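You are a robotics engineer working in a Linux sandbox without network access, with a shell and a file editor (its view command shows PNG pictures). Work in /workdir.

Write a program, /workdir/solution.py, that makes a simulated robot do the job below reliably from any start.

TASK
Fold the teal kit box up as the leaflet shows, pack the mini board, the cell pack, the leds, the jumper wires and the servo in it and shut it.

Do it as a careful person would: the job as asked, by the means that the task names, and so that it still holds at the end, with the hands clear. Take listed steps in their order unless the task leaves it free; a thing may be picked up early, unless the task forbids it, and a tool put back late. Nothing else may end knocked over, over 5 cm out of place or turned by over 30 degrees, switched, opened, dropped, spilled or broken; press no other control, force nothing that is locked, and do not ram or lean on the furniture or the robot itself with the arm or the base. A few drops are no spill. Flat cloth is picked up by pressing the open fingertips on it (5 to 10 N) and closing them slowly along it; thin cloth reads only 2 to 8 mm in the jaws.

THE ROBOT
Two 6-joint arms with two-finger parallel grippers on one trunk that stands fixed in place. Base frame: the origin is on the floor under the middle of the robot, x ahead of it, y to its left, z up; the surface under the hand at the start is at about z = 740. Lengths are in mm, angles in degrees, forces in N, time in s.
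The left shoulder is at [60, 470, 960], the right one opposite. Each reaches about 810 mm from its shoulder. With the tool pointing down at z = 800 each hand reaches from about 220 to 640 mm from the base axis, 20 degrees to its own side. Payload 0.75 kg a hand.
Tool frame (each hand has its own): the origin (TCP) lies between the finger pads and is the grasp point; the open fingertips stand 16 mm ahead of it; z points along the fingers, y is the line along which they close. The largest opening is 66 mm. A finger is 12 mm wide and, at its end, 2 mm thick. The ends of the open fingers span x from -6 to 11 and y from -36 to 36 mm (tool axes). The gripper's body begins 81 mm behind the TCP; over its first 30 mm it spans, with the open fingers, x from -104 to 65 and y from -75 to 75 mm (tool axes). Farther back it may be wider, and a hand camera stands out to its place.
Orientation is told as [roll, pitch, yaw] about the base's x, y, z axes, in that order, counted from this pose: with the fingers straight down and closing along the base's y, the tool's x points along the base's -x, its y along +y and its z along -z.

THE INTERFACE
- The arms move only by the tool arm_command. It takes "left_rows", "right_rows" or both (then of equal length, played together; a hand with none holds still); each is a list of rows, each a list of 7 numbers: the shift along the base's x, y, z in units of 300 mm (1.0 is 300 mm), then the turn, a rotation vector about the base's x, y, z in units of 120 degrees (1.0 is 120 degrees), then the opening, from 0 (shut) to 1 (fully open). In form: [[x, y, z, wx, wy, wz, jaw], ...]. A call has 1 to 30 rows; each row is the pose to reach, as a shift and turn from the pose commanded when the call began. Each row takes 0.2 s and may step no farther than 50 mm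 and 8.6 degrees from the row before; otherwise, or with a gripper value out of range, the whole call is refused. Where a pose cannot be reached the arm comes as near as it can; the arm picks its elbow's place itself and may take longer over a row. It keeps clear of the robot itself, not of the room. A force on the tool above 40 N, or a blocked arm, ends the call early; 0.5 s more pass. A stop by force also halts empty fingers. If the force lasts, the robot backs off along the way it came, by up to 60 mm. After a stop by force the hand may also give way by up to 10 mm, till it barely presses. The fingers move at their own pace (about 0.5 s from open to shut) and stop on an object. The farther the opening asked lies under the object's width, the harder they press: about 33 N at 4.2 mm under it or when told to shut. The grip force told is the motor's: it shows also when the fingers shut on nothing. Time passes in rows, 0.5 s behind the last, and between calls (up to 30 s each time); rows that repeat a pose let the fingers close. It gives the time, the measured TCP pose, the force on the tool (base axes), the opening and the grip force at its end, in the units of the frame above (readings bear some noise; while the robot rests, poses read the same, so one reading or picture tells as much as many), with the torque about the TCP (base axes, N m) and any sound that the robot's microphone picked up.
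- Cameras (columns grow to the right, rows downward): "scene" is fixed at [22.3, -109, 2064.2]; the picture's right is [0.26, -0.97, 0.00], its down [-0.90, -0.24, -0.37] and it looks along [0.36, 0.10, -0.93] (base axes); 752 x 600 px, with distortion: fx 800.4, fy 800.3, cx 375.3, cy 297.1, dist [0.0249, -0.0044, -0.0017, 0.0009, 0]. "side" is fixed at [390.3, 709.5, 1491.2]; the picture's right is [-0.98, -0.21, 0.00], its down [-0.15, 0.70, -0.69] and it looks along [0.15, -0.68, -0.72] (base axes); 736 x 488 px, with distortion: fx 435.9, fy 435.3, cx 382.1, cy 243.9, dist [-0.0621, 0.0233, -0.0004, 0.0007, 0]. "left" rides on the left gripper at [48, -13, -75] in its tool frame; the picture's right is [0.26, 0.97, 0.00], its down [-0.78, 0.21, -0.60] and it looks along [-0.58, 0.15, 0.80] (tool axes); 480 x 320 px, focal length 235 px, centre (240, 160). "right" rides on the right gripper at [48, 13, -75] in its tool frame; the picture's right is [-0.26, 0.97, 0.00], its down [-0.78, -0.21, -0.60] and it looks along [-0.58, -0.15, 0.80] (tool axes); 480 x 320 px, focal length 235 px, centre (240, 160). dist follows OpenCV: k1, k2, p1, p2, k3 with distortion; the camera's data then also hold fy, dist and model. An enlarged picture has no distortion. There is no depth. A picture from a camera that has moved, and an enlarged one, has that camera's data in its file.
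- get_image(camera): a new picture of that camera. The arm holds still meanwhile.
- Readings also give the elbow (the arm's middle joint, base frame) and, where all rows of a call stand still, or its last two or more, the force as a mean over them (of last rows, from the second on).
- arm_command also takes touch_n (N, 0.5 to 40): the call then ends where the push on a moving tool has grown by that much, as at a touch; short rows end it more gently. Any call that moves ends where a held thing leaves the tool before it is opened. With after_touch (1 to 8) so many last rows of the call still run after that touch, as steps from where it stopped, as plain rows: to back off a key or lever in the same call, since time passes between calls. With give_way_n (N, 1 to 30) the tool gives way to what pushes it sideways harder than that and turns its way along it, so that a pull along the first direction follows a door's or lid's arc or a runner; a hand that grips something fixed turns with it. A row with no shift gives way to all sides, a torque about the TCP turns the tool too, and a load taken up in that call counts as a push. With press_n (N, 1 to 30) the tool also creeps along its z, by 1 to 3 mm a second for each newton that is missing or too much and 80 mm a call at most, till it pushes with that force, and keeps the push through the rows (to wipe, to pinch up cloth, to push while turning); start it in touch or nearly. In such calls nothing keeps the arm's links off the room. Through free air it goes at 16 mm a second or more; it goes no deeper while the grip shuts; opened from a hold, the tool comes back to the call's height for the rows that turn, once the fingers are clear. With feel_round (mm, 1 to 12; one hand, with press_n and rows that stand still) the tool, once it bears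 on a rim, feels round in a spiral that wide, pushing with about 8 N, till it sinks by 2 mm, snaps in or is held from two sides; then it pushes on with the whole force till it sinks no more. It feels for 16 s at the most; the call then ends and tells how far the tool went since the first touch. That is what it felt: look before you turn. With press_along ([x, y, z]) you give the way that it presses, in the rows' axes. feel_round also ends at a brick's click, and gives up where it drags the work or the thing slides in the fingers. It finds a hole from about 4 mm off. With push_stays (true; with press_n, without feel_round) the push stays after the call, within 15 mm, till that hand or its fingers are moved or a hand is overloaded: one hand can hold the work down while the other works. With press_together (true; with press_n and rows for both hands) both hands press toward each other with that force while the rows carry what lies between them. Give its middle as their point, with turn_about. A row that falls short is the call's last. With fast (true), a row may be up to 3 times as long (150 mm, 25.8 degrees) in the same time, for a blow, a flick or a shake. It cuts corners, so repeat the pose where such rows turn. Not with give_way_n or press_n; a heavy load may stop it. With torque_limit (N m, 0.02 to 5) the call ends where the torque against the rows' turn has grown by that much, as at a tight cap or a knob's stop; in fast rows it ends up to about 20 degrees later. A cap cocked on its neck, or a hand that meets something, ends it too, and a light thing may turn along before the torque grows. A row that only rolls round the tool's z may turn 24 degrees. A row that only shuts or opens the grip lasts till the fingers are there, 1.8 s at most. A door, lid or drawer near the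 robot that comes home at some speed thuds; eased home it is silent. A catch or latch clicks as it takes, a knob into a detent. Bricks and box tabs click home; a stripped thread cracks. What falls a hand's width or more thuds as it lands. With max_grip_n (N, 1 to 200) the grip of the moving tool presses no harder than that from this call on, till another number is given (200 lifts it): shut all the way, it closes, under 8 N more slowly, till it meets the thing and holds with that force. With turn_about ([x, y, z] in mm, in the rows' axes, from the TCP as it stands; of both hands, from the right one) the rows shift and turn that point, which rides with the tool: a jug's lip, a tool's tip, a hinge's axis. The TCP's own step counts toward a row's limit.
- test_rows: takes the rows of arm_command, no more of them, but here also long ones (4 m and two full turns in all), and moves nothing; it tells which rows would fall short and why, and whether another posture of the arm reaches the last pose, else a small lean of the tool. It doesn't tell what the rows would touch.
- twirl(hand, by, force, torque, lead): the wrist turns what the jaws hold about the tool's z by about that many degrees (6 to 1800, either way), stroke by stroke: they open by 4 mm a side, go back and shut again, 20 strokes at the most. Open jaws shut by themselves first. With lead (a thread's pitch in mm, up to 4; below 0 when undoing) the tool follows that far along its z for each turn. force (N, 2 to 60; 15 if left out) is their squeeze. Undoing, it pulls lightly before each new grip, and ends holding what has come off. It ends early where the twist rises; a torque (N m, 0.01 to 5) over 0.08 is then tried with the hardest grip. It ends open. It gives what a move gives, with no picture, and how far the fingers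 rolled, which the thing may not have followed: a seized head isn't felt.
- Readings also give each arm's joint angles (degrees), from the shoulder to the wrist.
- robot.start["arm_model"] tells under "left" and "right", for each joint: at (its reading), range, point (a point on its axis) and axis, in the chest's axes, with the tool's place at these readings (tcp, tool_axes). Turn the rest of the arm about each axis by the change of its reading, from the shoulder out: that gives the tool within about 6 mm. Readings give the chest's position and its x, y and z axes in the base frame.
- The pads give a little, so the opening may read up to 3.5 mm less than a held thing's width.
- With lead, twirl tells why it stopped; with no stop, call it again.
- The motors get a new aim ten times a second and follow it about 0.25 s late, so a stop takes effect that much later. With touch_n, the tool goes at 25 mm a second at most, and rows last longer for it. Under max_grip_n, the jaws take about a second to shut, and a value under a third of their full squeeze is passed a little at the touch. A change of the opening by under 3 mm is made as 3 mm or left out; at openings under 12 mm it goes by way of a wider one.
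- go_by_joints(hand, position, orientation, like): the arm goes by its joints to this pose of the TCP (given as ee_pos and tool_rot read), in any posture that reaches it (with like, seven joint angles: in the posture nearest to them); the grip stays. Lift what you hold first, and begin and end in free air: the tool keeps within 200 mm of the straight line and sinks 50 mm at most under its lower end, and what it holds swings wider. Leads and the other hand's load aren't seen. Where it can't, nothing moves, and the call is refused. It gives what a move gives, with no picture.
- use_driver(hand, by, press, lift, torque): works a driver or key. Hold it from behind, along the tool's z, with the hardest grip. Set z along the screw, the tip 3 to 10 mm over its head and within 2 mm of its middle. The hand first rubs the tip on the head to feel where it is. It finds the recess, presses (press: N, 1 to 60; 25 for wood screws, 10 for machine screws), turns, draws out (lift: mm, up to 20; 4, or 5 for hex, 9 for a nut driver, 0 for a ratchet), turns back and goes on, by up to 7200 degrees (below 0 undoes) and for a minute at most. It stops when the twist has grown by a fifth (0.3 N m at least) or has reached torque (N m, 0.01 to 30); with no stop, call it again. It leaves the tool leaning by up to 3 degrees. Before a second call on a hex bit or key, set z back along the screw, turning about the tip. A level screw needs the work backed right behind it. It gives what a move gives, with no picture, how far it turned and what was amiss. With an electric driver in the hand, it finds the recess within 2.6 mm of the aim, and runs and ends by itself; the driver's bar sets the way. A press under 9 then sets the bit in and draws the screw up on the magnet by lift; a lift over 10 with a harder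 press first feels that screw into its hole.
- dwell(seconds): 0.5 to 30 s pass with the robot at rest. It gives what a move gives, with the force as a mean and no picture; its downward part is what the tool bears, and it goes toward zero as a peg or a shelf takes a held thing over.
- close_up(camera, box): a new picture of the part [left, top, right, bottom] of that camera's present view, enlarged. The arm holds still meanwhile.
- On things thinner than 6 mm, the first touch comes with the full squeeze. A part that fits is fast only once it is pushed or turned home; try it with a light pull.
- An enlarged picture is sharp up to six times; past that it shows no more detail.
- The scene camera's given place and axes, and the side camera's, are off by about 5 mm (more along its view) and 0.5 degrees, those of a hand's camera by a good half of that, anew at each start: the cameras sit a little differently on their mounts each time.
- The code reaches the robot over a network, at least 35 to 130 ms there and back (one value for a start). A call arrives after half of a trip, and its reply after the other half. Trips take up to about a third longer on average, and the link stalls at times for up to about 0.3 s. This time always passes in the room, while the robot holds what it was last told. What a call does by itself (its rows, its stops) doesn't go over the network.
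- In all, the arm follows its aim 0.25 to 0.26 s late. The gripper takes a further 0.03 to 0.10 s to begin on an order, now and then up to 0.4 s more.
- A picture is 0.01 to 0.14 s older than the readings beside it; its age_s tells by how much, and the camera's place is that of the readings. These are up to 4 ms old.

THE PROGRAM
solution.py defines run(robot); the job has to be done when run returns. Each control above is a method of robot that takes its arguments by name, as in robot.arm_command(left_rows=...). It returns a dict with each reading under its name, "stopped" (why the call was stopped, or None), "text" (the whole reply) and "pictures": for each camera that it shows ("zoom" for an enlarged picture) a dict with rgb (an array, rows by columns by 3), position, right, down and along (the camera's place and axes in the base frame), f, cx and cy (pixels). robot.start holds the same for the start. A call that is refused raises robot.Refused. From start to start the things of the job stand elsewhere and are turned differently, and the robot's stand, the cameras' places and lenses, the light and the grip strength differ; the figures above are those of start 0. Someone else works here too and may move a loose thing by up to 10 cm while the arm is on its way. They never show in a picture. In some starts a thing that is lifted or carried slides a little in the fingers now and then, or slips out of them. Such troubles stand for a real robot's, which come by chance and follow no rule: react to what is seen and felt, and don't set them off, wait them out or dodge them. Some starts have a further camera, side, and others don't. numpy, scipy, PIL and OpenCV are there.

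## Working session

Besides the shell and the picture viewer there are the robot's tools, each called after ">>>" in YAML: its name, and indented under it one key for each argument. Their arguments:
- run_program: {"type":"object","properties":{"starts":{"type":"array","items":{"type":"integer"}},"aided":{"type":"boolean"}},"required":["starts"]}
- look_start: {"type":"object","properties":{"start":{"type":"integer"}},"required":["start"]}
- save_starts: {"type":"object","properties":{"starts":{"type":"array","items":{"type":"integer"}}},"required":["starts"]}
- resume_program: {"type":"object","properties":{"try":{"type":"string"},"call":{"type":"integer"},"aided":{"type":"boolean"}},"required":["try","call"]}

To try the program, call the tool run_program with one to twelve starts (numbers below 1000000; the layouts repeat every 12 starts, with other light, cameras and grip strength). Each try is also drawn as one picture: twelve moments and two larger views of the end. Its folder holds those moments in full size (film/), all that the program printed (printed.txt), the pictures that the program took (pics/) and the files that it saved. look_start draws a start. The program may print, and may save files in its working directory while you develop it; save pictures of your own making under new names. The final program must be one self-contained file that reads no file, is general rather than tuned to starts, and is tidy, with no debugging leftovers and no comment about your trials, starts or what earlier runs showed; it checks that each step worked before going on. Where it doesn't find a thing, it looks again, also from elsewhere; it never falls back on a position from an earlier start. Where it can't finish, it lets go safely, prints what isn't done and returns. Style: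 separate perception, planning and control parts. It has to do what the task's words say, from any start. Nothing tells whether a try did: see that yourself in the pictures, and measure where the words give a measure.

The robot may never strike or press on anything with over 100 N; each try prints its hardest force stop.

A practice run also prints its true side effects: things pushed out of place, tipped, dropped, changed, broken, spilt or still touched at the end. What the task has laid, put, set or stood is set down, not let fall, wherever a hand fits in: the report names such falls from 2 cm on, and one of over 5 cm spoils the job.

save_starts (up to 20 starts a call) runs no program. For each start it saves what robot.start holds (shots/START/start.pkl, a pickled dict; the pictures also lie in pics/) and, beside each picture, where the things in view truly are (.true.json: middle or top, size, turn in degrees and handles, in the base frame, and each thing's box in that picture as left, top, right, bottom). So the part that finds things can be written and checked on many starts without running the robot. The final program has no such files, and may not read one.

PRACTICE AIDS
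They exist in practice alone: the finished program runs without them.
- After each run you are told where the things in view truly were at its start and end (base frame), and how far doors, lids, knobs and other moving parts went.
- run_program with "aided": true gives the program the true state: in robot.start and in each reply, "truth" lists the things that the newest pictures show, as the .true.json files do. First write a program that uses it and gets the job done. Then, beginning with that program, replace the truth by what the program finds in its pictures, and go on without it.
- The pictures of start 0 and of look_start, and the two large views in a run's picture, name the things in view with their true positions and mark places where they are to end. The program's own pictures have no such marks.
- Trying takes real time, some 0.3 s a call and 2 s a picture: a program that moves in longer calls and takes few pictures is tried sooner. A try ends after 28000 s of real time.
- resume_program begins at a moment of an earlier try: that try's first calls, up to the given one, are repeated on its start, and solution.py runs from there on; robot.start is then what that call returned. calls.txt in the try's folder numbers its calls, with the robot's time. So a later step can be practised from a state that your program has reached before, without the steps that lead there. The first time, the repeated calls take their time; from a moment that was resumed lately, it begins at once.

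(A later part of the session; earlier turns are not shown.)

```bash
cd /workdir; cat src/f_fold.py
```

```text
# ======================================================================== folding

PUSHES = ((9.5, 11), (8, 9.5))      # newtons on a flap's edge, in a first and in a second attempt


class Folder:
    """The hand movements that fold and shut the box. One hand holds it down while the other works."""

    def __init__(self, rig, eyes):
        self.rig, self.eyes = rig, eyes

    @property
    def box(self):
        return self.eyes.box

    def expect(self, folds):
        self.eyes.box = self.box.folded(folds)

    def press(self, hand, u, v, tilt, force, height, level=0.0, look=True):
        """Set the shut fingertips on the card and press."""
        R = lean(self.box, *tilt)
        self.rig.travel(hand, self.box.at(u, v, height), R, 0, height)
        if look:
            self.eyes.see_unmoved()
        spot = self.box.at(u, v, level + low_corner(R))
        self.rig.move(**{hand: Aim(spot + 14 * Z)})
        self.rig.move(speed=30, **{hand: [Aim(spot + 1.5 * Z), Aim(force=-force * Z)]})

    def hold(self, *where, **how):
        self.press(*where, **how)
        self.eyes.see_unmoved()

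    def work(self, hand, aims, speed=90, weight=16):
        """Move one hand, while the other, which holds the box, takes up its push."""
        aims = [Aim(force=0).after(aim) if aim.force is None else aim for aim in aims]
        counter = [Aim(force=aim.force * [-0.7, -0.7, 0] - weight * Z) for aim in aims]
        self.rig.move(speed=speed, **{hand: aims, OTHER[hand]: counter})

    def profile(self, v, z, tilt, jaw, push=0.0, lift=0.0, finger=1, forward=0.0):
        """An aim in the box's middle plane, for the finger on the +v (1) or the -v (-1) side.

        The hand leans toward +v by tilt, and exerts push along +v and lift upward.
        """
        R = lean(self.box, forward, tilt, 90)
        return Aim(self.box.at(0, v, z) - finger * R[:, 1] * jaw / 2, R, jaw, self.box.dir(0, push, lift))

    # ---------------------------------------------------------------- moving the box

    def drag(self, path):
        """Slide the blank through some frames under the fingertips of both hands."""
        box, rig = self.box, self.rig
        v, closing = (0, 0) if box["front wall"] > 12 else (-110, 90) if box["wall top"] > 12 else (-165, 90)
        if box.at(0, v, 0)[0] < 300:
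            v /= 2
        self.press("left", 0, 200, (-6, 12, 90), 7, 100, look=False)
        self.hold("right", 0, v, (-6, -18, closing), 7, 100)
        for frame in path + path[-1:] * 2:
            if self.box.is_near(frame, 4, 1.5):
                continue
            goals = {h: frame.at(self.box.local(arm.tip)) for h, arm in rig.arms.items()}
            for arm in rig.arms.values():
                arm.adopt()
            rig.move(speed=60, **{h: [Aim(force=unit(goals[h] - arm.tip + 1e-6) * 4.5 - 7 * Z), Aim(goals[h])]
                                  for h, arm in rig.arms.items()})
            for _ in range(2):
                short = {h: (goals[h] - arm.tip) * [1, 1, 0] for h, arm in rig.arms.items()}
                if max(map(np.linalg.norm, short.values())) > 2:
                    rig.move(speed=60, **{h: Aim(arm.aim.tip + 1.2 * short[h]) for h, arm in rig.arms.items()})
            self.eyes.box = self.box.put(frame)
            self.eyes.look()
        for arm in rig.arms.values():
            arm.adopt()
        rig.move(**{h: [Aim(force=0), Aim(arm.tip + 90 * Z)] for h, arm in rig.arms.items()})

    def tow(self, path):
        """Slide the finished tray through some frames by its front wall."""
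        rig, arm = self.rig, self.rig.right
        grip = np.array([0, -78, 44])
        R = least_lean(arm, lambda a: lean(self.box, -a, 0, 90), [f.at(grip) for f in [self.box] + path], 6, 20)
        rig.travel("right", self.box.at(grip) - 50 * R[:, 2], R, 40, 110)
        self.eyes.see_unmoved()
        start = self.box
        rig.move(speed=60, hold=3, right=[Aim(start.at(grip)), Aim(jaw=0, force=-Z)])
        rig.move(speed=60, hold=2, right=[Aim(f.at(grip), f.R @ start.R.T @ R) for f in path])
        self.eyes.box = start.put(path[-1])
        rig.move(hold=2, right=Aim(jaw=36, force=0))
        rig.back_off("right", 50)

    # ---------------------------------------------------------------- flaps

    def lift_edge(self, hand, edge, inward, width, R, push, peak, stiffness):
        """Raise a flap that lies flat: one fingertip pushes on its edge and takes it up by friction.

        The flap then keeps a slant, so that a finger gets under it. Gives whether the finger kept its hold.
        """
        rig, arm = self.rig, self.rig.arms[hand]
        to_middle = R[:, 1] * np.sign(R[:, 1] @ inward) * OPENING / 2 + low_corner(R) * Z
        outside, down = edge - 7 * inward + to_middle, Z
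        rig.travel(hand, outside + 10 * Z, R, OPENING, 80)
        rig.move(speed=30, **{hand: Aim(outside - Z, force=-2 * Z)})
        if (arm.tip - outside)[2] < -4.8:       # the flap stands out over the table's edge
            down = 0 * Z
            rig.move(speed=30, **{hand: Aim(outside - 3 * Z, force=0)})
        rig.move(speed=30, **{hand: Aim(arm.aim.tip + 7 * inward, force=5 * inward - down)})
        arm.adopt()
        rig.move(**{hand: Aim(force=push * inward - down), OTHER[hand]: Aim(force=-0.7 * push * inward - 18 * Z)})
        start, path = arm.tip, []
        for a in np.linspace(0, peak, 11)[1:]:
            along, normal = inward * cos(a) - Z * sin(a), inward * sin(a) + Z * cos(a)
            path.append(Aim(start + width * (inward - along), force=push * along + min(a, 20) * stiffness * normal))
        rig.move(**{hand: path})
        held = (arm.tip - arm.aim.tip) @ inward < 12
        height = max(20, 0.8 * (arm.tip - to_middle - edge)[2])
        rig.move(**{hand: [Aim(arm.aim.tip - 8 * inward, force=0), Aim(edge - 5 * inward + height * Z + to_middle)],
                    OTHER[hand]: Aim(force=-14 * Z)})
        return held

    def fold_over(self, hand, hinge, inward, width, R, top, forces):
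        """Take a slanting flap over to the angle top, far past upright, since it springs back by half."""
        rig, arm = self.rig, self.rig.arms[hand]
        y, lift = R[:, 1] * np.sign(R[:, 1] @ inward), low_corner(R) * Z

        def aim(a, force):
            inset, jaw = np.interp(a, [16, 90, 120], [13, 15, 10]), np.interp(a, [50, 100, 140], [66, 40, 30])
            if a <= 90:
                point = hinge - inward * (1.5 + width * cos(a)) + Z * (width * sin(a) - inset)
                push = inward + 0.3 * cos(a) * Z
            else:
                push = inward * sin(a) + Z * cos(a)
                point = hinge + (width - inset) * (Z * sin(a) - inward * cos(a)) - 1.5 * push
            return Aim(point + y * jaw / 2 + lift, jaw=jaw, force=force * push)

        def felt():
            p = arm.tip - y * arm.aim.jaw / 2 - lift - hinge
            return np.degrees(np.arctan2(p[2], -p @ inward) + np.arcsin(1.5 / np.hypot(p[2], p @ inward)))

        outside = hinge - inward * (width + 6) + y * OPENING / 2 + lift
        rig.move(**{hand: [Aim(outside + 28 * Z, R), Aim(outside), Aim(outside + 6 * inward, force=3 * inward)]})
        self.work(hand, [aim(a, max(3.5, 0.044 * a + 0.8)) for a in np.linspace(16, 138, 14)], 130, 14)
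        angle = 138
        for force in forces:
            if felt() > top - 4 or np.linalg.norm(arm.force) > 33:
                break
            angle = min(max(felt(), 128) + 10, top)
            self.work(hand, [aim(angle, force)], 130, 14)
        self.work(hand, [aim(a, max(0, (a - 90) * 0.1)) for a in np.linspace(angle - 10, 80, 8)], 130, 14)
        rig.rise(hand, 85)

    def fold_wall(self, s, attempt):
        """Fold up a side wall: s is -1 for the near one and 1 for the far one."""
        hand, name = "left" if s > 0 else "right", f"{SIDE[s]} wall"
        arm, holder, outward = self.rig.arms[hand], OTHER[hand], 5 if s > 0 else 11

        def axes(more):
            return lambda a: lean(self.box, (outward + more) * s, a * s, ACROSS[hand])

        flat = self.box[name] < 25
        if flat:
            self.hold(holder, -32 * s, 46 * s, (0, -32 * s, -90 * s), 18, 85)
            box = self.box
            R = least_lean(arm, axes(0), [box.at(124 * s, 58 * s, 0), box.at(112 * s, 58 * s, 35)])
            for push in PUSHES[attempt % 2]:
                if self.lift_edge(hand, box.at(149.5 * s, 58 * s, 0), box.dir(-s, 0, 0), 58, R, push, 40, 0.27):
                    break
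            self.expect({name: 16, **{f"{SIDE[s]} {end} ear": 0 for end in END.values()}})
        self.hold(holder, -50 * s, -32 * s, (-6 * s, -22 * s, ACROSS[hand]), 16, 30 if flat else 85, look=not flat)
        box = self.box
        R = least_lean(arm, axes(2), [box.at(u * s, 45 * s, z) for u, z in ((124, 0), (124, 40), (40, 45))], 16)
        if not flat:
            self.rig.travel(hand, box.at(124 * s, 45 * s, 75), R, OPENING, 100)
        self.fold_over(hand, box.at(WALL_U * s, 45 * s, 1.5), box.dir(-s, 0, 0), 58, R, 165 + 2 * min(attempt, 2),
                       (11, 14, 17, 20, 23, 26))
        self.expect({name: 87, **{f"{SIDE[s]} {end} ear": -38 for end in END.values()}})

    def fold_wing(self, s, attempt):
        """Fold up a wing of the lid with the left hand."""
        name, arm, outward = f"{SIDE[s]} wing", self.rig.left, 6 if s > 0 else 9

        def axes(more):
            return lambda a: lean(self.box, (outward + more) * s, a, 180)

        self.hold("right", -45 * s, 206, (0, -35, 180 + 90 * s), 18, 85)
        box = self.box
        if box[name] < 25:
            R = least_lean(arm, axes(0), [box.at(112 * s, 218, 0), box.at(100 * s, 218, 35)])
            for push in PUSHES[attempt % 2]:
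                if self.lift_edge("left", box.at(136.8 * s, 218, 0), box.dir(-s, 0, 0), FLAP_WIDTH, R, push, 44, 0.27):
                    break
        R = least_lean(arm, axes(2), [box.at(u * s, 218, z) for u, z in ((112, 0), (112, 40), (40, 45))], 16, 6)
        if box[name] >= 25:
            self.rig.travel("left", box.at(112 * s, 245, 65), R, OPENING, 100)
        self.fold_over("left", box.at(LID_U * s, 245, 1.5), box.dir(-s, 0, 0), FLAP_WIDTH, R, 176 + 2 * min(attempt, 2),
                       (6, 7, 8, 10, 12, 15))
        self.expect({name: 88})

    def fold_ear(self, s, f):
        """Turn an ear in: s tells the side, f the end (-1 front, 1 back)."""
        hand, name = "left" if f > 0 else "right", f"{SIDE[s]} {END[f]} ear"
        rig, arm = self.rig, self.rig.arms[hand]
        self.hold(OTHER[hand], 0, -40 * f, (0, -24 * f, ACROSS[hand]), 16, 100)
        box, slant = self.box, cos(self.box[f"{SIDE[s]} wall"])
        extremes = ((110, 125, 10), (110, 125, 70), (20, 55, 10), (95, 40, 28), (90, 45, 70))
        R = least_lean(arm, lambda a: lean(box, 0, a * f, ACROSS[hand]),
                       [box.at(s * u, f * v, z) for u, v, z in extremes], 20)
        y = R[:, 1] * np.sign(R[:, 1] @ box.dir(s, 0, 0))

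        def aim(a, radius, z, gap, jaw, finger, force=0.0):
            """The outer (1) or inner (-1) finger, a gap behind the ear that stands at the angle a."""
            along, normal = box.dir(-s * sin(a), f * cos(a), 0), box.dir(-s * cos(a), -f * sin(a), 0)
            point = box.at(s * (WALL_U + z * slant), f * EAR_V, z) + radius * along - gap * normal
            return Aim(point - finger * y * (jaw / 2 + 1), R, jaw, force * normal)

        above = aim(42, 42, 28, 16, OPENING, -1).tip - 42 * R[:, 2]
        if box[name] < 35:
            rig.travel(hand, aim(0, 34, 12, 52, OPENING, 1).tip, R, OPENING, 70)
            rig.move(speed=80, **{hand: [
                *(aim(a, 46, 12, np.interp(a, [0, 90], [0, 8]), np.interp(a, [60, 100], [66, 20]), 1, 2 + 0.012 * a)
                  for a in range(-30, 106, 15)),
                *(aim(a, 46, 12, 10, 20, 1) for a in (90, 70, 50)),
                Aim(aim(50, 46, 12, 14, 20, 1).tip - 58 * R[:, 2]), Aim(above, jaw=OPENING)]})
        else:
            rig.travel(hand, above, R, OPENING, 80)
        rig.move(speed=80, **{hand: [Aim(above + 42 * R[:, 2])] + [aim(a, 42, 28, 9, OPENING, -1, 0.06 * (a - 56))
                                                                   for a in range(60, 121, 15)]})

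        def beside_wall(gap, dv=0, dz=0):
            return box.at(s * (WALL_U + 28 * slant - gap), f * (EAR_V - 34 + dv), 28 + dz)

        rig.move(speed=40, hold=2, **{hand: [Aim(beside_wall(10), jaw=44, force=0), Aim(beside_wall(4), jaw=12)]})
        rig.move(speed=80, **{hand: [Aim(beside_wall(16), jaw=56), Aim(beside_wall(16, 20, 46)),
                                     Aim(beside_wall(12, 70, 50))]})
        self.expect({name: 88})

    # ---------------------------------------------------------------- the front wall

    def front(self, v, z, tilt, jaw, push=0.0, lift=0.0):
        """An aim for the right hand's outer finger at the front wall; the hand leans outward by tilt."""
        return self.profile(v, z, -tilt, jaw, push, lift, -1, -14 * np.clip(1 - tilt / 35, 0, 1))

    def crease_wall_top(self, attempt):
        """Bend the inner wall up on the wall's top, while the front wall is held flat."""
        self.hold("left", 0, -103, (0, 38, 180), 16, 130)
        box = self.box
        for push in PUSHES[attempt % 2]:
            if self.lift_edge("right", box.at(0, -INNER_END, 0), box.dir(0, 1, 0), 60, lean(box, 0, -12, 90),
                              push - 0.5, 58, 0.2):
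                break
        path = [(-222, 40, 35, 0), (-212, 3, 35, 0), (-196, 3, 35, 0, 3)]
        path += [(-142 - 47 * cos(a) - 2 * sin(a), 4 + 47 * sin(a) - 2 * cos(a), 35, 0, 3 * sin(a), 3 * cos(a))
                 for a in range(15, 131, 15)]
        self.work("right", [self.front(*p) for p in path + [(-150, 70, 35, 0), (-195, 85, 45, 0)]])
        self.rig.back_off("left", 70)
        self.expect({"wall top": 50})

    def square_walls(self):
        """Nudge both side walls upright, so that the inner wall goes down between them."""
        box = self.box
        R = lean(box, -10, -20, 180)
        for s in SIDE:
            def beside(gap, dv=0, dz=0):
                return box.at(s * (WALL_U - OPENING / 2 + gap), -35 + dv, 44 + dz)
            self.rig.move(right=[Aim(beside(14, -10, 90), R, OPENING), Aim(beside(14))])
            self.rig.move(speed=40, right=Aim(beside(-2), force=box.dir(-2 * s, 0, 0)))
            self.rig.move(right=[Aim(beside(14), force=0), Aim(beside(14, -10, 90))])

    def fold_front(self):
        """Raise the front wall and roll the inner wall over the ears, down to its slots."""
        def on_wall(a, radius):
            return -WALL_V - radius * cos(a) - 2.5 * sin(a), 1.5 + radius * sin(a) - 2.5 * cos(a)

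        def astride(inner, outer, *force):
            dv, dz = np.subtract(inner, outer)
            return self.front(*outer, np.degrees(np.arctan2(dz, dv)), np.hypot(dv, dz), *force)

        self.hold("left", 0, 42, (0, 24, 180), 16, 100)
        start = self.front(-205, 50, 55, 66)
        self.rig.travel("right", start.tip, start.R, OPENING, 130)
        path = [(-185, 14, 55, 66), (-165, 3, 55, 66), (-138, 3, 55, 66, 3)]
        path += [(*on_wall(a, 57), 55, 66, 3, 2 * cos(a)) for a in (10, 20, 30)]
        path += [(*on_wall(a, 55), 94 - a, 66, 4 * sin(a), 2 * cos(a)) for a in (45, 60, 75, 88)]
        path += [(*on_wall(75, 57), 12, 66), (-112, 112, 12, 66), (-165, 125, 30, 30)]
        self.work("right", [self.front(*p) for p in path])
        self.expect({"front wall": 45, "wall top": 50})
        self.square_walls()
        self.work("right", [astride((-150, 130), (-180, 105)), astride((-150, 90), (-180, 62)),
                            astride((-123, 87), (-160, 52), 2)])
        for step in (((-93, 93), (-133, 53), 2, -1), ((-69, 91), (-109, 51), 2, -1), ((-46, 83), (-84, 42), 4, -1),
                     ((-38, 66), (-82, 40), 4, -3), ((-37, 52), (-82, 36), 3, -4), ((-41, 38), (-82, 30), 2, -4),
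                     ((-52, 24), (-82, 22), 2, -3)):
            self.work("right", [astride(*step)])
        self.expect({"front wall": 90, "wall top": 90, "inner wall": 90})
        self.seat_tabs((0,))

    def seat_tabs(self, places):
        """Pinch the inner wall home with a roll of the hand, then press its tabs into their slots from above."""
        for pinch in ([(-80, 21, -5, 26, 4)] * 2, [(-79, 21, -5, 12, 4), (-79, 21, -5, 7, 4)],
                      [(-79, 21, 0, 7, 6)], [(-79, 21, 5, 7, 8)], [(-79, 21, 8, 7, 8)],
                      [(-81, 22, 3, 5, 4), (-81, 22, -2, 5, 4)], [(-86, 22, 0, 22), (-86, 19, 0, 22)],
                      [(-81, 19, 0, 6)] * 3, [(-88, 22, 0, 24), (-88, 85, 0, 24), (-77, 85, 0, 0)]):
            self.work("right", [self.front(*p) for p in pinch])
        for u in places:
            def top(z):
                return self.box.at(u, -77, z)
            self.rig.move(speed=60, hold=2, right=[Aim(top(80)), Aim(top(63)), Aim(top(61), force=-19 * Z)])
            self.rig.move(right=[Aim(force=0), Aim(top(85))])

    def secure_front(self):
        """Work once more on a front wall that stands, but whose tabs were not heard to click."""
        self.hold("left", 0, 42, (0, 24, 180), 16, 100)
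        start = self.front(-90, 30, 0, 56)
        self.rig.travel("right", start.tip, start.R, start.jaw, 110)
        self.seat_tabs((0, -45, 45))

    # ---------------------------------------------------------------- the lid

    def crease_tuck(self, attempt):
        self.hold("right", 0, 215, (0, -35, 270), 16, 90)
        box = self.box
        for push in PUSHES[attempt % 2]:
            if self.lift_edge("left", box.at(0, TUCK_V + FLAP_WIDTH, 0), box.dir(0, -1, 0), FLAP_WIDTH,
                              lean(box, 0, 12, 90), push, 50, 0.27):
                break
        path = [(362, 40, 35, 0), (352, 3, 35, 0), (337, 3, 35, 0, -3)]
        path += [(TUCK_V + 38 * cos(a) + 3.5 * sin(a), 1.5 + 38 * sin(a) - 2 * cos(a), 35, 0, -4 * sin(a), 4 * cos(a))
                 for a in range(15, 106, 15)]
        self.work("left", [self.profile(*p) for p in path + [(315, 45, 35, 0), (360, 60, 45, 0)]])
        self.rig.back_off("right", 70)
        self.expect({"tuck": 50})

    def fold_back_wall(self):
        """Take the back wall upright by the lid; it then springs part of the way back."""
        def on_lid(a, radius):
            return WALL_V + radius * cos(a) + 2.5 * sin(a), 1.5 + radius * sin(a) - 2.5 * cos(a)

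        self.hold("right", 0, 0, (0, -24, 0), 16, 110)
        start = self.profile(355, 50, 55, 66)
        self.rig.travel("left", start.tip, start.R, OPENING, 130)
        path = [(335, 9, 55, 66), (304, 9, 55, 66), *((*on_lid(a, 219), 55, 66, 0, 1) for a in (6, 12, 20, 32)),
                (*on_lid(18, 225), 55, 66), (310, 5, 55, 66), (275, 5, 55, 66),
                *((*on_lid(a, 192), 55, 66, -1, 1) for a in (10, 20, 30, 42, 55)),
                *((*on_lid(a, 197), 48, 66, -1) for a in (68, 80, 98)), (*on_lid(75, 197), 50, 66),
                *((*on_lid(a, radius), 55, 66) for a, radius in ((55, 195), (35, 200), (30, 290)))]
        self.work("left", [self.profile(*p) for p in path])
        self.expect({"back wall": 31, "lid": 0})

    def shut_lid(self):
        """Bring the lid over with the left hand, guide the tuck in with the right, and press the lid home."""
        rig = self.rig

        def on_lid(back, lid, radius, gap=2.0):
            """A point (v, z) behind the lid, with the back wall and the lid at these folds."""
            a = back + lid
            return np.array([WALL_V + WALL_WIDTH * cos(back) + radius * cos(a) + gap * sin(a),
                             1.5 + WALL_WIDTH * sin(back) + radius * sin(a) - gap * cos(a)])

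        def behind(point, tilt, *force):
            """The shut fingers at a point, leaning no more than keeps the gripper off the table."""
            steepest = np.degrees(np.arccos(max((22 - point[1]) / 116, -1))) - 39
            return self.profile(*point, min(tilt, steepest), 0, *force)

        def straddle(lid, weight):
            """One finger on the lid, the other behind the back wall, so that the box cannot slide away."""
            point = on_lid(90, lid, 55)
            return self.profile(*point, np.degrees(np.arccos((85 - point[0]) / 65)), 65, -1, -weight, -1)

        def at_tuck(lid, slope, radius, force):
            along, normal = np.array([-sin(slope), cos(slope)]), np.array([-cos(slope), -sin(slope)])
            point = on_lid(90, lid, LID_LENGTH, 0) + radius * along - 2 * normal
            return Aim(self.box.at(0, *point), force=self.box.dir(0, *(force * normal)))

        self.hold("right", 0, -78, (0, -40, 90), 14, 110, level=WALL_TOP - 4)
        box = self.box
        back, lid = box["back wall"], box["lid"]
        if lid < 20:
            first = np.maximum(on_lid(back, lid, 125, 30), [0, 25])
            path = [behind(first + [85, 0], 70), behind(first, 70)]
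            path += [behind(on_lid(a, lid, 130), np.interp(a, [40, 85], [70, 47]), -1) for a in np.linspace(back, 90, 7)]
            path += [behind(on_lid(90, 5, 100, 3.5), 45, -1), behind(on_lid(90, 15, 70, 3.5), 45, -2),
                     self.profile(*on_lid(90, 35, 55), 42, 30, -3, -1, -1)]
        else:
            path = [behind(on_lid(back, lid, 30, 60), 45)]
            path += [behind(on_lid(a, min(lid, 45), 30), 45, -3) for a in np.linspace(back, 90, 4)]
        rig.travel("left", path[0].tip, path[0].R, 0, 220)
        rig.move(speed=90, left=path[1:] + [self.profile(*on_lid(90, 48, 55), 40, 64, -3, -3, -1)])
        self.expect({"back wall": 90, "lid": 48})
        rig.right.adopt()
        rig.move(right=[Aim(force=0), Aim(box.at(0, -100, 90)), Aim(box.at(0, -135, 135))])
        rig.move(speed=60, left=straddle(62, 3))
        rig.move(speed=60, hold=1, right=[at_tuck(62, slope, 38, f) for slope, f in ((105, 0), (130, 2), (150, 4), (168, 5))])
        for lid, slope, radius in ((66, 174, 37), (70, 178, 36), (75, 179, 33)):
            rig.move(speed=40, left=straddle(lid, 3), right=at_tuck(lid, slope, radius, 5))
        rig.move(right=[Aim(box.at(0, -100, 85), force=0), Aim(box.at(0, -110, 130))])
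        rig.move(speed=40, left=straddle(82, 4))
        rig.move(right=[Aim(box.at(0, -55, 120)), Aim(box.at(0, -55, 85))])
        rig.move(speed=30, hold=1, left=straddle(90, 2), right=[Aim(box.at(0, -60, 63)), Aim(force=-8 * Z)])
        rig.back_off("right", 60)
        rig.back_off("left", 70)
        self.expect({"back wall": 89, "lid": 92, "tuck": 87})
```

```bash
cd /workdir; cat src/g_pack.py src/h_job.py; cat dev/log.py dev/last.sh
```

```text
# ======================================================================== packing

class Packer:
    """The right hand's work with the packets."""

    def __init__(self, rig, eyes):
        self.rig, self.eyes, self.arm = rig, eyes, rig.right

    def heights(self, without, box=None):
        others = [p for name, p in self.eyes.packets.items() if name != without]
        return height_map(self.eyes.table, box or self.eyes.box, others)

    def level(self, packet):
        """The height of what the packet lies on."""
        return CARD * Plan.read(Plan.covered([self.eyes.box.hulls()["floor"]]), packet.origin)

    def stow(self, name):
        """Put a packet into the box; one that is out of easy reach is brought nearer first."""
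        heights = self.heights(name)
        if not self.transfer(name, slots(self.eyes.box, self.eyes.packets[name], heights)[:12], heights):
            self.put_aside(name, Plan.distance(Plan.covered(self.eyes.box.hulls().values())) < 30)

    def put_aside(self, name, zone):
        """Take a packet to a free place on the table, outside a zone."""
        heights, packet = self.heights(name), self.eyes.packets[name]
        if not self.transfer(name, free_spots(self.arm, packet, self.eyes.table, heights, zone), heights):
            self.slide(packet, heights)

    def hover(self, grasp, height):
        """Hold the open hand over a grasp, so that its camera sees the packet."""
        tip = self.rig.within_reach("right", grasp.tip + height * Z + 14 * grasp.R[:, 0], grasp.R)
        near = np.linalg.norm((tip - self.arm.tip)[:2]) < 60
        self.rig.travel("right", tip, grasp.R, OPENING, height if near else 110)

    def transfer(self, name, goals, heights):
        """Pick a packet up and set it down at one of the goals; False if there is no way to do so."""
        eyes, packet = self.eyes, self.eyes.packets[name]
        for _ in range(4):
            plan = plan_transfer(self.arm, packet, self.level(packet), goals, heights)
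            if not plan:
                return False
            take, put, goal = plan
            self.hover(take, 37 + Plan.read(heights, packet.footprint(40)).max().clip(18, WALL_TOP))
            seen = eyes.packet_near(packet)
            if not seen:
                eyes.packed.pop(name, None)
                raise Trouble(f"the {name} is no longer where it was")
            seen = seen.put(Frame(*seen.origin[:2], packet.yaw + wrap(seen.yaw - packet.yaw, 180)))
            if seen.is_near(packet, 10, 8) and (seen.size == packet.size).all():
                break
            packet = seen
        else:
            raise Trouble(f"the {name} does not stay in one place")
        eyes.packed.pop(name, None)
        take.tip, take.R = seen.at(packet.local(take.tip)), seen.R @ packet.R.T @ take.R
        self.carry(name, take, put, heights, self.level(goal) > 0)
        if self.level(goal):
            self.hover(put, 75)
            eyes.packed[name] = eyes.packet_near(packet.put(goal)) or packet.put(goal), eyes.box
        return True

    def holds(self, grasp):
        return grasp.width - 6 < self.arm.width < grasp.width + 4

    def carry(self, name, take, put, heights, into_box):
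        """Grip, carry and set down. In trouble, a packet that is still held goes back to where it was."""
        rig = self.rig
        rig.move(speed=80, right=[Aim(take.tip - 30 * take.R[:, 2], take.R, take.jaw), Aim(take.tip)])
        rig.move(right=Aim(take.tip + np.clip(take.tip - self.arm.tip, -3, 3)))
        rig.move(hold=3, right=Aim(jaw=0))
        try:
            if self.holds(take):
                rig.move(speed=110, right=carrying_path(take, put, heights))
            if not self.holds(take):
                raise Trouble(f"the {name} is not in the fingers")
            if into_box:
                self.eyes.see_unmoved(5, 3)
        except Trouble:
            if self.holds(take):
                rig.move(speed=80, right=carrying_path(self.arm.aim, take, heights))
                self.set_down(take)
            raise
        self.set_down(put)

    def set_down(self, grasp):
        rig = self.rig
        rig.move(speed=70, right=Aim(grasp.tip + 10 * Z))
        aside = np.clip(grasp.tip - self.arm.tip, -3, 3) * [0.6, 0.6, 0]
        rig.move(speed=30, hold=1, right=Aim(grasp.tip + aside))
        rig.move(hold=2, right=Aim(jaw=grasp.jaw))
        rig.move(speed=80, right=Aim(grasp.tip - 62 * grasp.R[:, 2]))

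    def search(self):
        """Look over the table with the hand's camera for packets that the scene camera does not show."""
        for x, y in ((380, -140), (520, -100), (560, -260), (480, -400), (340, -380), (420, -260)):
            if len(self.eyes.packets) == len(PACKETS):
                break
            R = tool_axes([0.45, 0.3, -1], [-0.55, 0.83, 0])
            self.rig.travel("right", self.rig.within_reach("right", np.array([x, y, TABLE + 170]), R), R, OPENING, 170)
            self.eyes.packets = find_packets(self.rig.hand_view("right")[0]) | self.eyes.packets

    def slide(self, packet, heights):
        """Draw a packet that cannot be gripped where it lies toward more room, with a fingertip on its top."""
        top = packet.origin + (self.level(packet) + packet.size[2]) * Z
        home = unit((self.arm.model.chain.shoulder - top) * [1, 1, 0])
        room = np.minimum(Plan.distance(heights > CARD + 1), self.eyes.table.inside)
        step = max((about_z(a) @ home * length for a in range(0, 360, 20) for length in (20, 45)),
                   key=lambda d: min(Plan.read(room, packet.footprint() + d).min(), 35) + 0.3 * d @ home
                   - 100 * (Plan.read(room, packet.footprint(-3) + d / 2).min() == 0))
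        R = least_lean(self.arm, lambda a: tool_axes(-Z * cos(a) - home * sin(a), np.cross(Z, home)), [top, top + step])
        self.rig.travel("right", top + 12 * Z, R, 0, 110)
        self.rig.move(speed=30, right=[Aim(top), Aim(force=-3 * Z), Aim(top + step, force=unit(step) * 2 - 3 * Z)])
        self.rig.back_off("right", 50)

# ======================================================================== the job

# Hand poses over the blank for calibrating an arm: u, v, height, the fingers' slant along u and v, their roll.
CALIBRATION_POSES = [(-40, 90, 130, 0, 0.2, -60), (-60, 60, 110, 0.3, 0.6, -80), (40, 60, 120, 0.5, 0.3, -50),
                     (60, 20, 110, 0.1, 0.9, -20), (-20, 40, 140, -0.3, 0.8, 0), (-80, 0, 120, -0.2, 0.3, 20),
                     (0, 20, 130, 0.4, 0.5, 50), (60, 40, 110, 0.6, 0.6, 80), (-60, -20, 110, 0.2, 1, 30),
                     (0, 0, 100, 0, 0.6, -30)]
MOST_TRIES = 6
EARS = {f"{SIDE[s]} {END[f]} ear": (s, f) for f in (1, -1) for s in SIDE}
WALL_DOUBTS = [{f"{side} wall": angles(72, 96)} for side in SIDE.values()]
FRONT_DOUBTS = [{"front wall": angles(0, 90, 15), "wall top": (0, 25, 50, 90), "inner wall": (0, 25, 90)},
                {"front wall": angles(0, 93, 3)}]
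LID_DOUBTS = [{"back wall": angles(0, 90, 6), "lid": (0, 15, 30, 45, 60, 75, 91)},
              {"back wall": angles(0, 91)}, {"lid": angles(-3, 93)}]


class Step:
    """A piece of work: what it is called, how it is done, and the folds that it may change."""

    def __init__(self, name, action, doubts=()):
        self.name, self.action, self.doubts = name, action, doubts


class Job:
    """Decides from what is seen which step comes next, and repeats those that did not work."""

    def __init__(self, robot):
        self.rig = Rig(robot)
        self.eyes = Eyes(self.rig)
        self.folder, self.packer = Folder(self.rig, self.eyes), Packer(self.rig, self.eyes)
        self.tries = collections.Counter()
        self.stations = {}
        self.to_do = [("folding the tray", self.next_for_tray), ("folding the lid", self.next_for_lid),
                      ("packing", self.next_for_packing), ("shutting the lid", self.next_for_shutting)]

    @property
    def box(self):
        return self.eyes.box

    def prepare(self):
        """Find the things, and learn from pictures of the blank where the hands truly are."""
        self.rig.park(*HANDS)
        self.eyes.find_blank()
        for hand in HANDS:
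            if not any(self.calibrate(hand) for _ in range(3)):
                raise Trouble(f"the {hand} hand's camera does not find the blank")
        self.eyes.survey()
        offset = np.mean([arm.model.errors[6:8] for arm in self.rig.arms.values()], 0)
        self.stations = plan_stations(self.eyes.table, self.box, offset)

    def calibrate(self, hand):
        arm, box, side, shots = self.rig.arms[hand], self.box, 1 if hand == "left" else -1, []
        for u, v, z, slant_u, slant_v, roll in CALIBRATION_POSES:
            R = tool_axes([slant_u, -side * slant_v, -1], about_z(side * (roll - 55)) @ Y)
            tips = (box.at(u, v * side, z) + np.array([-0.5, 0.7 * side, 0]) * back for back in range(0, 200, 15))
            tip = next((p for p in tips if arm.can_reach(p, R, 15)), None)
            if tip is not None:
                self.rig.move(speed=200, spin=40, **{hand: Aim(tip, R, OPENING)})
                shots.append((*self.rig.hand_view(hand), box))
        self.rig.park(hand)
        if not self.eyes.look().is_near(box, 1.5, 0.5):
            return False
        agreeing, miss = calibrate_arm(arm.model, shots)
        if agreeing < 300 or miss > 0.8:
            arm.model.errors[:] = 0
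        arm.adopt()
        return arm.model.errors.any()

    def work(self):
        while self.to_do:
            step = self.to_do[0][1]()
            if step:
                self.take(step)
            else:
                self.to_do.pop(0)

    def take(self, step):
        if self.tries[step.name] >= MOST_TRIES:
            raise Trouble(f"could not {step.name}")
        try:
            step.action()
        except Trouble as trouble:
            print(f"{step.name}: {trouble}")
            self.let_go()
        self.tries[step.name] += 1
        self.rig.park(*HANDS)
        self.eyes.look(*step.doubts)

    def let_go(self):
        """Loosen any grip and draw back the hands that are at work."""
        for hand, arm in self.rig.arms.items():
            with contextlib.suppress(Trouble):
                if arm.width > arm.aim.jaw + 3:
                    self.rig.move(hold=2, **{hand: Aim(jaw=min(OPENING, arm.width + 10))})
                if arm.tip[2] < TABLE + 200:
                    self.rig.back_off(hand, 70)

    def at_station(self, station, step):
        """The step, or first what brings the box to the station for it."""
        goal, eyes = self.stations[station], self.eyes
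        if self.box.is_near(goal, 15 if station == "lid" else 10, 3.5):
            return step
        eyes.survey()
        path = plan_drag(eyes.table, self.box, goal)
        zone = work_zone(self.box, path, self.stations, station)
        for name, packet in sorted(eyes.packets.items(), key=lambda item: item[1].origin[0]):
            if Plan.read(zone, packet.footprint()).any() and not is_stowed(self.box, packet, -10):
                return Step(f"put the {name} aside", lambda: self.packer.put_aside(name, zone))
        move = self.folder.tow if self.front_stands() else self.folder.drag
        return Step(f"move the box for the {station}", lambda: move(path))

    def front_stands(self):
        """Whether the front wall is upright, which it stays only while the inner wall is hooked over the ears."""
        return self.box["front wall"] > 80

    def next_for_tray(self):
        box, folder, tries = self.box, self.folder, self.tries
        if self.front_stands():
            folder.expect({"wall top": 90, "inner wall": 90})
            if self.rig.heard.count("click") >= 2 or tries["seat the tabs"] >= 2:
                return None
            return self.at_station("front", Step("seat the tabs", folder.secure_front, FRONT_DOUBTS + WALL_DOUBTS))
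        for s, side in SIDE.items():
            wall = f"{side} wall"
            ears = [ear for ear in EARS if ear.startswith(side)]
            n = tries[f"fold the {wall}"]
            if box[wall] < 86.5 - 1.5 * n and max(box[ear] for ear in ears) < 30:
                doubts = [{wall: angles(0, 99)}, *({ear: angles(-60, 15, 3)} for ear in ears)]
                return self.at_station(wall, Step(f"fold the {wall}", lambda: folder.fold_wall(s, n), doubts))
        for ear, (s, f) in EARS.items():
            if box[ear] < 78 and (f > 0 or box["front wall"] < 20):
                doubts = WALL_DOUBTS + [{ear: angles(-60, 111)}]
                return self.at_station("front", Step(f"fold the {ear}", lambda: folder.fold_ear(s, f), doubts))
        if box["front wall"] < 20 and box["wall top"] < 35:
            n = tries["crease the wall's top"]
            return self.at_station("front", Step("crease the wall's top", lambda: folder.crease_wall_top(n),
                                                 [{"wall top": angles(0, 75)}]))
        return self.at_station("front", Step("fold the front wall", folder.fold_front, FRONT_DOUBTS + WALL_DOUBTS))

    def next_for_lid(self):
        box, folder, tries = self.box, self.folder, self.tries
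        if box["back wall"] > 15:
            return None
        for s, side in SIDE.items():
            wing = f"{side} wing"
            n = tries[f"fold the {wing}"]
            if box[wing] < 86.5 - n:
                return self.at_station("lid", Step(f"fold the {wing}", lambda: folder.fold_wing(s, n),
                                                   [{wing: angles(0, 99)}]))
        if box["tuck"] < 38:
            n = tries["crease the tuck"]
            return self.at_station("lid", Step("crease the tuck", lambda: folder.crease_tuck(n), [{"tuck": angles(0, 90)}]))
        return self.at_station("lid", Step("fold the back wall", folder.fold_back_wall, LID_DOUBTS))

    def next_for_packing(self):
        eyes, shoulder = self.eyes, self.rig.right.model.chain.shoulder
        eyes.survey()
        self.packer.search()
        loose = [p for p in eyes.packets.values() if not is_stowed(self.box, p)]
        if loose:
            name = min(loose, key=lambda p: np.linalg.norm(p.origin - shoulder) + 100 * self.tries[f"pack the {p.name}"]).name
            step = Step(f"pack the {name}", lambda: self.packer.stow(name))
            return step if self.box.is_near(self.stations["lid"], 25, 10) else self.at_station("lid", step)
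        for name in PACKETS:
            if name not in eyes.packets:
                return Step(f"find the {name}", lambda: None)
        return None

    def next_for_shutting(self):
        if self.box["back wall"] > 82 and self.box["lid"] > 82:
            return None
        step = Step("shut the lid", self.folder.shut_lid, LID_DOUBTS)
        return step if self.box.is_near(self.stations["lid"], 25, 10) else self.at_station("lid", step)


def run(robot):
    job = Job(robot)
    try:
        job.prepare()
        job.work()
        print("The kit box is folded, packed and shut.")
    except Trouble as trouble:
        job.let_go()
        with contextlib.suppress(Trouble):
            job.rig.park(*HANDS)
        print(f"Stopped: {trouble}. Not done: {', '.join(name for name, _ in job.to_do)}.")
"""development wrapper: logs moves and looks against the truth, keeps state for resuming"""
import glob,pickle,json,time,os,sys,traceback
for _f in sorted(glob.glob('/workdir/src/[a-y]*.py')): exec(compile(open(_f).read(),_f,'exec'))
np.set_printoptions(precision=1,suppress=True,linewidth=200)
NAMES={'left side':'near wall','right side':'far wall','left front ear':'near front ear','right front ear':'far front ear','left back ear':'near back ear','right back ear':'far back ear','left lid wing':'near wing','right lid wing':'far wing','lid flap':'tuck'}
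SH={'near wall':'NW','far wall':'FAR','near front ear':'nfe','far front ear':'ffe','near back ear':'nbe','far back ear':'fbe','front wall':'FW','wall top':'WT','inner wall':'IW','back wall':'BW','lid':'LID','near wing':'nwg','far wing':'fwg','tuck':'TK'}
class S: n=0;T={};said={};job=None;kept={};extra='';off=None;t0=time.time();ts=0
def out(*a):
    with open('log.txt','a') as f: print(*a,file=f)
def print(*a,_p=print,**k):
    _p(*a,**k)
    if not k: out('!!',*a)
def note(r):
    S.ts=r.get('time_s',S.ts)
    for t in r.get('truth',[]): S.T[t['name']]=t
def truefolds(): return {NAMES.get(n[13:],n[13:]):t['now'] for n,t in S.T.items() if 'now' in t and n.startswith('teal')}
def state():
    o='';b=S.T.get('teal kit box')
    if b:
        p=np.r_[b['centre'],b['yaw'],b['tilt']]
        if 'box' not in S.said or np.abs(p-S.said['box']).max()>1.9: S.said['box']=p;o+='box(%.0f,%.0f,%.0f y%.0f t%.0f) '%tuple(p-[0,0,741,0,0])
    for n,v in truefolds().items():
        if abs(v-S.said.get(n,0))>1.4: S.said[n]=v;o+=f'{SH[n]}={v:.0f} '
    return o
_call=Rig.call
def call(s,control,**k):
    S.n+=1;r=_call(s,control,**k);note(r)
    if r.get('stopped'): S.extra+=' STOP:'+r['stopped'][:60]
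    if r.get('heard'): S.extra+=' heard:'+str(r['heard'])
    return r
Rig.call=call
def where():
    f=[x for x in traceback.extract_stack() if 'src/' in x.filename and 'control' not in x.filename and x.name not in('work','move','see_unmoved','hold')]
    return f'{f[-1].name}:{f[-1].lineno}' if f else ''
_move=Rig.move
def move(s,**k):
    try: _move(s,**k)
    finally:
        B=S.job.box or Frame(0,0,0);f=lambda v,k=0:','.join(f'{x:.{k}f}' for x in v);o=f'  {S.n} {where()}'
        for h in HANDS:
            if h in k and (not(isinstance(k[h],list) and k[h][-1].tip is None) or len([x for x in HANDS if x in k])==1):
                a=s.arms[h];o+=f" {h[0].upper()} {f(B.local(a.tip))} e {f((a.tip-a.aim.tip)@B.R)} F {f(a.force@B.R)}"+(f" w{a.width}" if a.width>a.aim.jaw+1 else '')
        out(o,'|',state()+S.extra);S.extra=''
Rig.move=move
_fit=fit_box
def fit_box(*a,**k):
    r=_fit(*a,**k);S.share=r[1];return r
_look=Eyes.look
def look(s,*doubts):
    b=_look(s,*doubts);t=S.T.get('teal kit box');o=''
    if t:
        d=np.r_[b.origin[:2]-t['centre'][:2],b.yaw-t['yaw']]
        if S.off is None: S.off=d
        o=f'err {d-S.off}'
    T=truefolds();names=[n for d in doubts for n in d]
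    out(f"{'' if doubts else '  '}{S.n} look {b.origin[:2]} {b.yaw:.1f} q{S.share:.2f} {o}",' '.join(f"{SH[n]}={b[n]:.0f}"+(f"({T[n]:.0f})" if n in T and abs(T[n]-b[n])>1.5 else '') for n in SH if n in names or n in T and abs(T[n]-b[n])>4))
    return b
Eyes.look=look
_cal=calibrate_arm
def calibrate_arm(model,shots):
    t=time.time();pickle.dump([(cv2.imencode('.png',v.rgb)[1],q,m,(*b.origin[:2],b.yaw)) for v,q,m,b in shots],open(f'shots_{model.chain.sign}.pkl','wb'))
    r=_cal(model,shots);out('cal',len(shots),r[0],round(r[1],2),model.errors,round(time.time()-t));return r
_pn=Eyes.packet_near
def packet_near(s,q):
    n=S.n;p=_pn(s,q);out('  hand sees' if S.n==n+1 else '!! scene sees',q.name,p and (p.origin-q.origin)[:2],p and round(wrap(p.yaw-q.yaw,180)),p and round(p.miss,1),p and p.size)
    return p
Eyes.packet_near=packet_near
_take=Job.take
def take(s,step):
    e=s.eyes;S.kept[S.n]=dict(arms={h:(a.model.errors,) for h,a in s.rig.arms.items()},box=(*e.box.origin[:2],e.box.yaw,e.box.folds),errors=e.errors,stations={k:(*f.origin[:2],f.yaw) for k,f in s.stations.items()},tries=dict(s.tries),todo=len(s.to_do),heard=s.rig.heard,packed={n:((*p.origin[:2],p.yaw,p.size),(*b.origin[:2],b.yaw)) for n,(p,b) in e.packed.items()},off=S.off,scene=S.scene)
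    pickle.dump(S.kept,open('kept.pkl','wb'))
    out(f'== {S.n} {step.name} (sim {S.ts:.0f} real {time.time()-S.t0:.0f})')
    if S.stop and S.stop in step.name: raise Trouble('stop asked')
    _take(s,step)
Job.take=take
def dev(run_no=None,call=0,stop=None):
    def go(robot):
        S.stop=stop;S.kept={};S.T={};S.said={};S.off=None;S.n=0;S.t0=time.time();note(robot.start);K=None
        if run_no:
            S.kept={k:v for k,v in pickle.load(open(glob.glob(f'/workdir/runs/{run_no}*/kept.pkl')[0],'rb')).items() if k<=call};K=S.kept[call]
            robot.start.setdefault('pictures',{})['scene']=K['scene']
            if 'left_ee_pos' not in robot.start: robot.start.update(robot.dwell(seconds=.5));robot.start['pictures']={'scene':K['scene']};call_=1
            else: call_=0
        S.scene={k:(np.zeros_like(v) if k=='rgb' else v) for k,v in robot.start['pictures']['scene'].items()}
        S.job=job=Job(robot)
        try:
            if K:
                S.n=call+call_;S.off=K['off'];e=job.eyes;e.box=Box(*K['box']);e.errors=K['errors'];job.stations={k:Frame(*v) for k,v in K['stations'].items()}
                job.tries.update(K['tries']);job.to_do=job.to_do[-K['todo']:];job.rig.heard=K['heard'];e.packed={n:(Packet(n,*p),Frame(*b)) for n,(p,b) in K.get('packed',{}).items()}
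                for h,a in job.rig.arms.items(): a.model.errors=K['arms'][h][0];job.rig.jump(h,PARKING[h],DOWN)
                e.survey()
            else: job.prepare();out('stations',{k:f.origin[:2] for k,f in job.stations.items()},'cam',job.eyes.errors,'off',S.off,'found',len(job.eyes.packets))
            job.work();out('DONE',S.n,f'sim {S.ts:.0f} real {time.time()-S.t0:.0f}',{SH[k]:round(v) for k,v in truefolds().items()})
        except Exception as e: out('ERR',repr(e),' < '.join(f'{x.name}:{x.lineno}' for x in traceback.extract_tb(e.__traceback__)[::-1]))
    return go
# usage: sh dev/last.sh [run glob] [all]  -> step-level lines; with 'all' every move
for R in $(ls -d /workdir/runs/${1:-$(ls /workdir/runs | tail -1 | cut -c1-3)}*); do echo "# $R"; if [ -n "$2" ]; then cat $R/log.txt; else grep -v '^  ' $R/log.txt; fi | sed 's/  */ /g;s/\[ /[/g;s/ \]/]/g'; done
```

```bash
cd /workdir; for s in 0 2; do sh dev/last.sh 047_start$s all | awk '/== .* fold the front wall/{p=1} /move the box for the lid/{p=0} p' | cut -c1-200 | head -48; done
```

```text
== 292 fold the front wall (sim 438 real 267)
 293 press:23 L -1,41,100 e -1,-1,0 F -5,5,0 | 
 294 look [403.2 10.4] 1.3 q0.61 err [-0.8 -0.2 0.8] 
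 295 press:27 L -3,42,16 e -3,-0,-0 F 0,-1,2 | 
 296 press:28 L -3,42,4 e -3,-0,0 F -4,5,25 | box(396,7,0 y2 t0) 
 297 look [405.3 9.] 1.3 q0.62 err [-0.7 0.4 -0.2] 
 298 fold_front:278 R -6,-189,73 e -6,-2,-4 F -4,-2,3 | 
 299 fold_front:283 R 1,-154,130 e 2,-2,-2 F 6,4,-2 | FW=40 
 300 square_walls:263 R -75,-33,42 e -2,2,-2 F -0,-0,1 | NW=88 
 301 square_walls:264 R -61,-35,42 e -4,0,-2 F -8,-7,4 | NW=92 nfe=88 
 302 square_walls:265 R -71,-45,131 e 1,0,-3 F 1,0,-2 | 
 303 square_walls:263 R 73,-35,42 e 0,-0,-2 F 1,0,1 | FAR=79 
 304 square_walls:264 R 59,-36,39 e 2,-1,-5 F 12,6,-4 | FW=39 FAR=92 
 305 square_walls:265 R 73,-43,128 e 0,2,-6 F 1,0,-4 | nfe=87 FAR=88 
 306 fold_front:286 R -0,-139,70 e -0,3,0 F -5,-4,2 | NW=90 FW=46 WT=50 
 307 fold_front:291 R -1,-111,72 e -1,2,-1 F -4,-3,2 | FW=62 WT=56 
 308 fold_front:291 R -1,-88,70 e -1,1,-1 F -4,-4,2 | nfe=89 FW=74 WT=60 
 309 fold_front:291 R -0,-66,63 e -0,-1,0 F -5,-8,5 w57.3 | nfe=90 FW=90 WT=56 
 310 fold_front:291 R 1,-62,53 e 2,-2,0 F -6,-10,6 | WT=78 IW=8 
 311 fold_front:291 R 2,-62,44 e 3,-2,-0 F -3,-7,6 | WT=94 IW=13 
 314 fold_front:291 R 1,-65,33 e 2,-3,-1 F -3,-6,7 | WT=98 IW=31 STOP:stopped in row 2 (right hand): the held thing left the tool;
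 317 fold_front:291 R 2,-69,23 e 3,-2,-0 F -3,-7,7 | IW=55 STOP:stopped in row 2 (right hand): the held thing left the tool;
 320 seat_tabs:301 R 3,-69,21 e 2,-2,1 F -3,-11,3 | box(397,9,0 y2 t0) IW=62 STOP:stopped in row 3 (right hand): the held thing left the tool;
 321 seat_tabs:301 R 3,-74,22 e 2,2,1 F 6,5,-2 w16.5 | WT=74 IW=96 
 322 seat_tabs:301 R 3,-77,23 e 3,-2,2 F 4,-2,-2 w8.4 | WT=69 IW=111 
 323 seat_tabs:301 R 2,-76,23 e 2,-1,1 F 6,-1,-1 w8.7 | 
 324 seat_tabs:301 R 3,-76,23 e 3,-1,2 F 7,-1,1 w9.9 | 
 325 seat_tabs:301 R 3,-78,23 e 2,1,1 F -2,-9,2 w8.4 | WT=75 IW=105 
 326 seat_tabs:301 R -1,-77,15 e -1,-2,-4 F 1,2,1 | WT=77 IW=102 
 327 seat_tabs:301 R -1,-78,15 e -1,0,-4 F 4,8,-7 w8.4 | 
 328 seat_tabs:301 R -3,-80,81 e -3,-3,-4 F 1,1,-3 | 
 329 seat_tabs:305 R -1,-77,64 e -1,-0,3 F -6,-4,32 | WT=88 IW=91 ffe=90 heard:click, click
 330 seat_tabs:306 R -2,-79,81 e -2,-2,-4 F 0,-1,-4 | 
 331 take:87 L -2,41,5 e -0,0,1 F -2,3,6 | 
 332 take:87 L -2,42,167 e -0,1,-3 F 1,1,-3 | 
 334 take:87 R -1,-78,165 e -1,-1,-5 F -1,0,-3 | 
336 look [406.4 10.6] 1.1 q0.88 err [-0.5 -0.1 0.6] NW=90 FAR=90 FW=90 WT=50(89) IW=90
== 289 fold the front wall (sim 431 real 271)
 290 press:23 L -2,40,97 e -2,-2,-3 F -3,5,2 | 
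 291 look [386.8 5.4] 1.4 q0.66 err [0.2 -0.2 -0.7] 
 292 press:27 L -2,40,15 e -2,-2,-1 F 1,-1,2 | 
 293 press:28 L -3,40,4 e -3,-2,0 F -2,4,29 | box(386,12,0 y2 t0) 
 294 look [388.3 3.1] 1.4 q0.66 err [0.7 -0.5 -0.7] 
 295 fold_front:278 R -4,-186,74 e -4,-0,-3 F -3,-1,2 | 
 296 fold_front:283 R 0,-153,130 e 0,-1,-3 F 5,4,-2 | FW=39 
 297 square_walls:263 R -74,-37,42 e -1,-2,-2 F -1,-3,2 | 
 298 square_walls:264 R -58,-35,43 e -2,0,-1 F -6,-5,2 | NW=92 nfe=88 
 299 square_walls:265 R -72,-47,132 e 1,-2,-2 F 0,1,-2 | NW=89 nfe=86 
 300 square_walls:263 R 81,-39,52 e 9,-4,8 F -2,-5,8 | FAR=69 
 301 square_walls:264 R 69,-39,56 e 12,-4,12 F 5,-0,5 | FAR=82 
 302 square_walls:265 R 71,-46,131 e -2,-1,-3 F 0,0,-3 | FAR=76 
 303 fold_front:286 R -2,-138,69 e -2,3,-0 F -4,-3,2 | FW=46 WT=49 
 304 fold_front:291 R -1,-111,72 e -1,2,-1 F -5,-3,2 | FW=60 WT=56 
 305 fold_front:291 R -1,-88,69 e -1,1,-2 F -3,-4,2 | FW=73 nfe=88 WT=60 IW=4 
 306 fold_front:291 R 0,-64,62 e 0,1,-1 F -4,-6,5 w57.1 | FW=90 nfe=90 WT=58 ffe=105 
 307 fold_front:291 R 1,-60,54 e 2,-0,1 F -4,-8,6 | nfe=93 WT=74 IW=10 ffe=111 
 308 fold_front:291 R 2,-60,47 e 3,-0,3 F -3,-8,10 | nfe=95 WT=82 IW=20 ffe=108 
 309 fold_front:291 R 3,-60,44 e 4,1,10 F -7,-12,18 w43.7 | nfe=99 WT=64 IW=52 ffe=105 
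 312 fold_front:291 R -0,-68,21 e 0,-1,-1 F -2,-6,4 | nfe=90 WT=97 IW=55 ffe=90 STOP:stopped in row 2 (right hand): the held thing left the tool;
 315 seat_tabs:301 R 2,-69,21 e 2,-2,1 F -3,-12,3 | box(388,12,0 y2 t0) IW=63 STOP:stopped in row 3 (right hand): the held thing left the tool;
 316 seat_tabs:301 R 2,-72,22 e 2,4,1 F 5,6,-3 w21.8 | WT=89 IW=75 
 317 seat_tabs:301 R 2,-73,22 e 2,2,1 F 6,2,-2 w18.0 | WT=82 IW=85 
 318 seat_tabs:301 R 2,-73,24 e 2,2,2 F 7,1,-3 w16.6 | WT=78 IW=90 
 319 seat_tabs:301 R 1,-73,24 e 1,2,2 F 5,-1,-1 w16.3 | 
 320 seat_tabs:301 R 0,-74,25 e 0,4,3 F -3,-9,4 w16.6 | 
 321 seat_tabs:301 R -3,-73,17 e -3,2,-2 F 1,3,1 | WT=82 IW=84 
 322 seat_tabs:301 R -2,-76,18 e -2,2,-1 F 3,8,-2 w13.2 | WT=71 IW=103 
 323 seat_tabs:301 R -1,-79,81 e -1,-2,-4 F 4,7,-2 | 
 324 seat_tabs:305 R 0,-77,65 e 0,-0,4 F -2,-3,36 | 
 325 seat_tabs:306 R -1,-77,82 e -1,-0,-3 F -1,-1,-3 | 
 326 take:87 L -3,41,5 e 0,0,-0 F -0,3,8 | 
 327 take:87 L -4,41,165 e -2,0,-5 F -0,-0,-3 | FW=52 nfe=87 WT=53 IW=60 FAR=88 ffe=86 
 329 take:87 R -1,-78,167 e -1,-1,-3 F 0,-1,-3 | 
331 look [389.6 2.7] 1.2 q0.77 err [0.9 -0.9 0.1] NW=89 FAR=89 FW=58(52) WT=0(53) IW=90(60)
== 331 fold the front wall (sim 501 real 306)
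 332 press:23 L -1,42,99 e -1,-0,-1 F -4,5,0 | 
 333 look [389.6 2.8] 1.2 q0.77 err [1. -0.8 0.1] FW=58(52) WT=0(53) IW=90(60)
 334 press:27 L -2,43,14 e -2,1,-2 F 1,-0,2 | 
 335 press:28 L -3,42,4 e -3,0,0 F -3,6,29 | box(388,10,0 y1 t0) 
 336 look [390.7 1.] 1.2 q0.76 err [1.1 -0.6 0.1] FW=58(51) WT=0(53) IW=90(60)
 337 fold_front:278 R -3,-185,74 e -3,1,-3 F -5,-2,2 | 
 338 fold_front:283 R 0,-153,129 e 1,-1,-3 F 5,5,-2 | 
 339 square_walls:263 R -74,-36,42 e -2,-1,-2 F -3,-3,1 | FW=49 WT=56 
 340 square_walls:264 R -59,-36,43 e -3,-1,-1 F -6,-5,2 | NW=92 nfe=89 
 341 square_walls:265 R -74,-46,131 e -1,-1,-3 F 0,0,-3 | NW=89 nfe=86 
```

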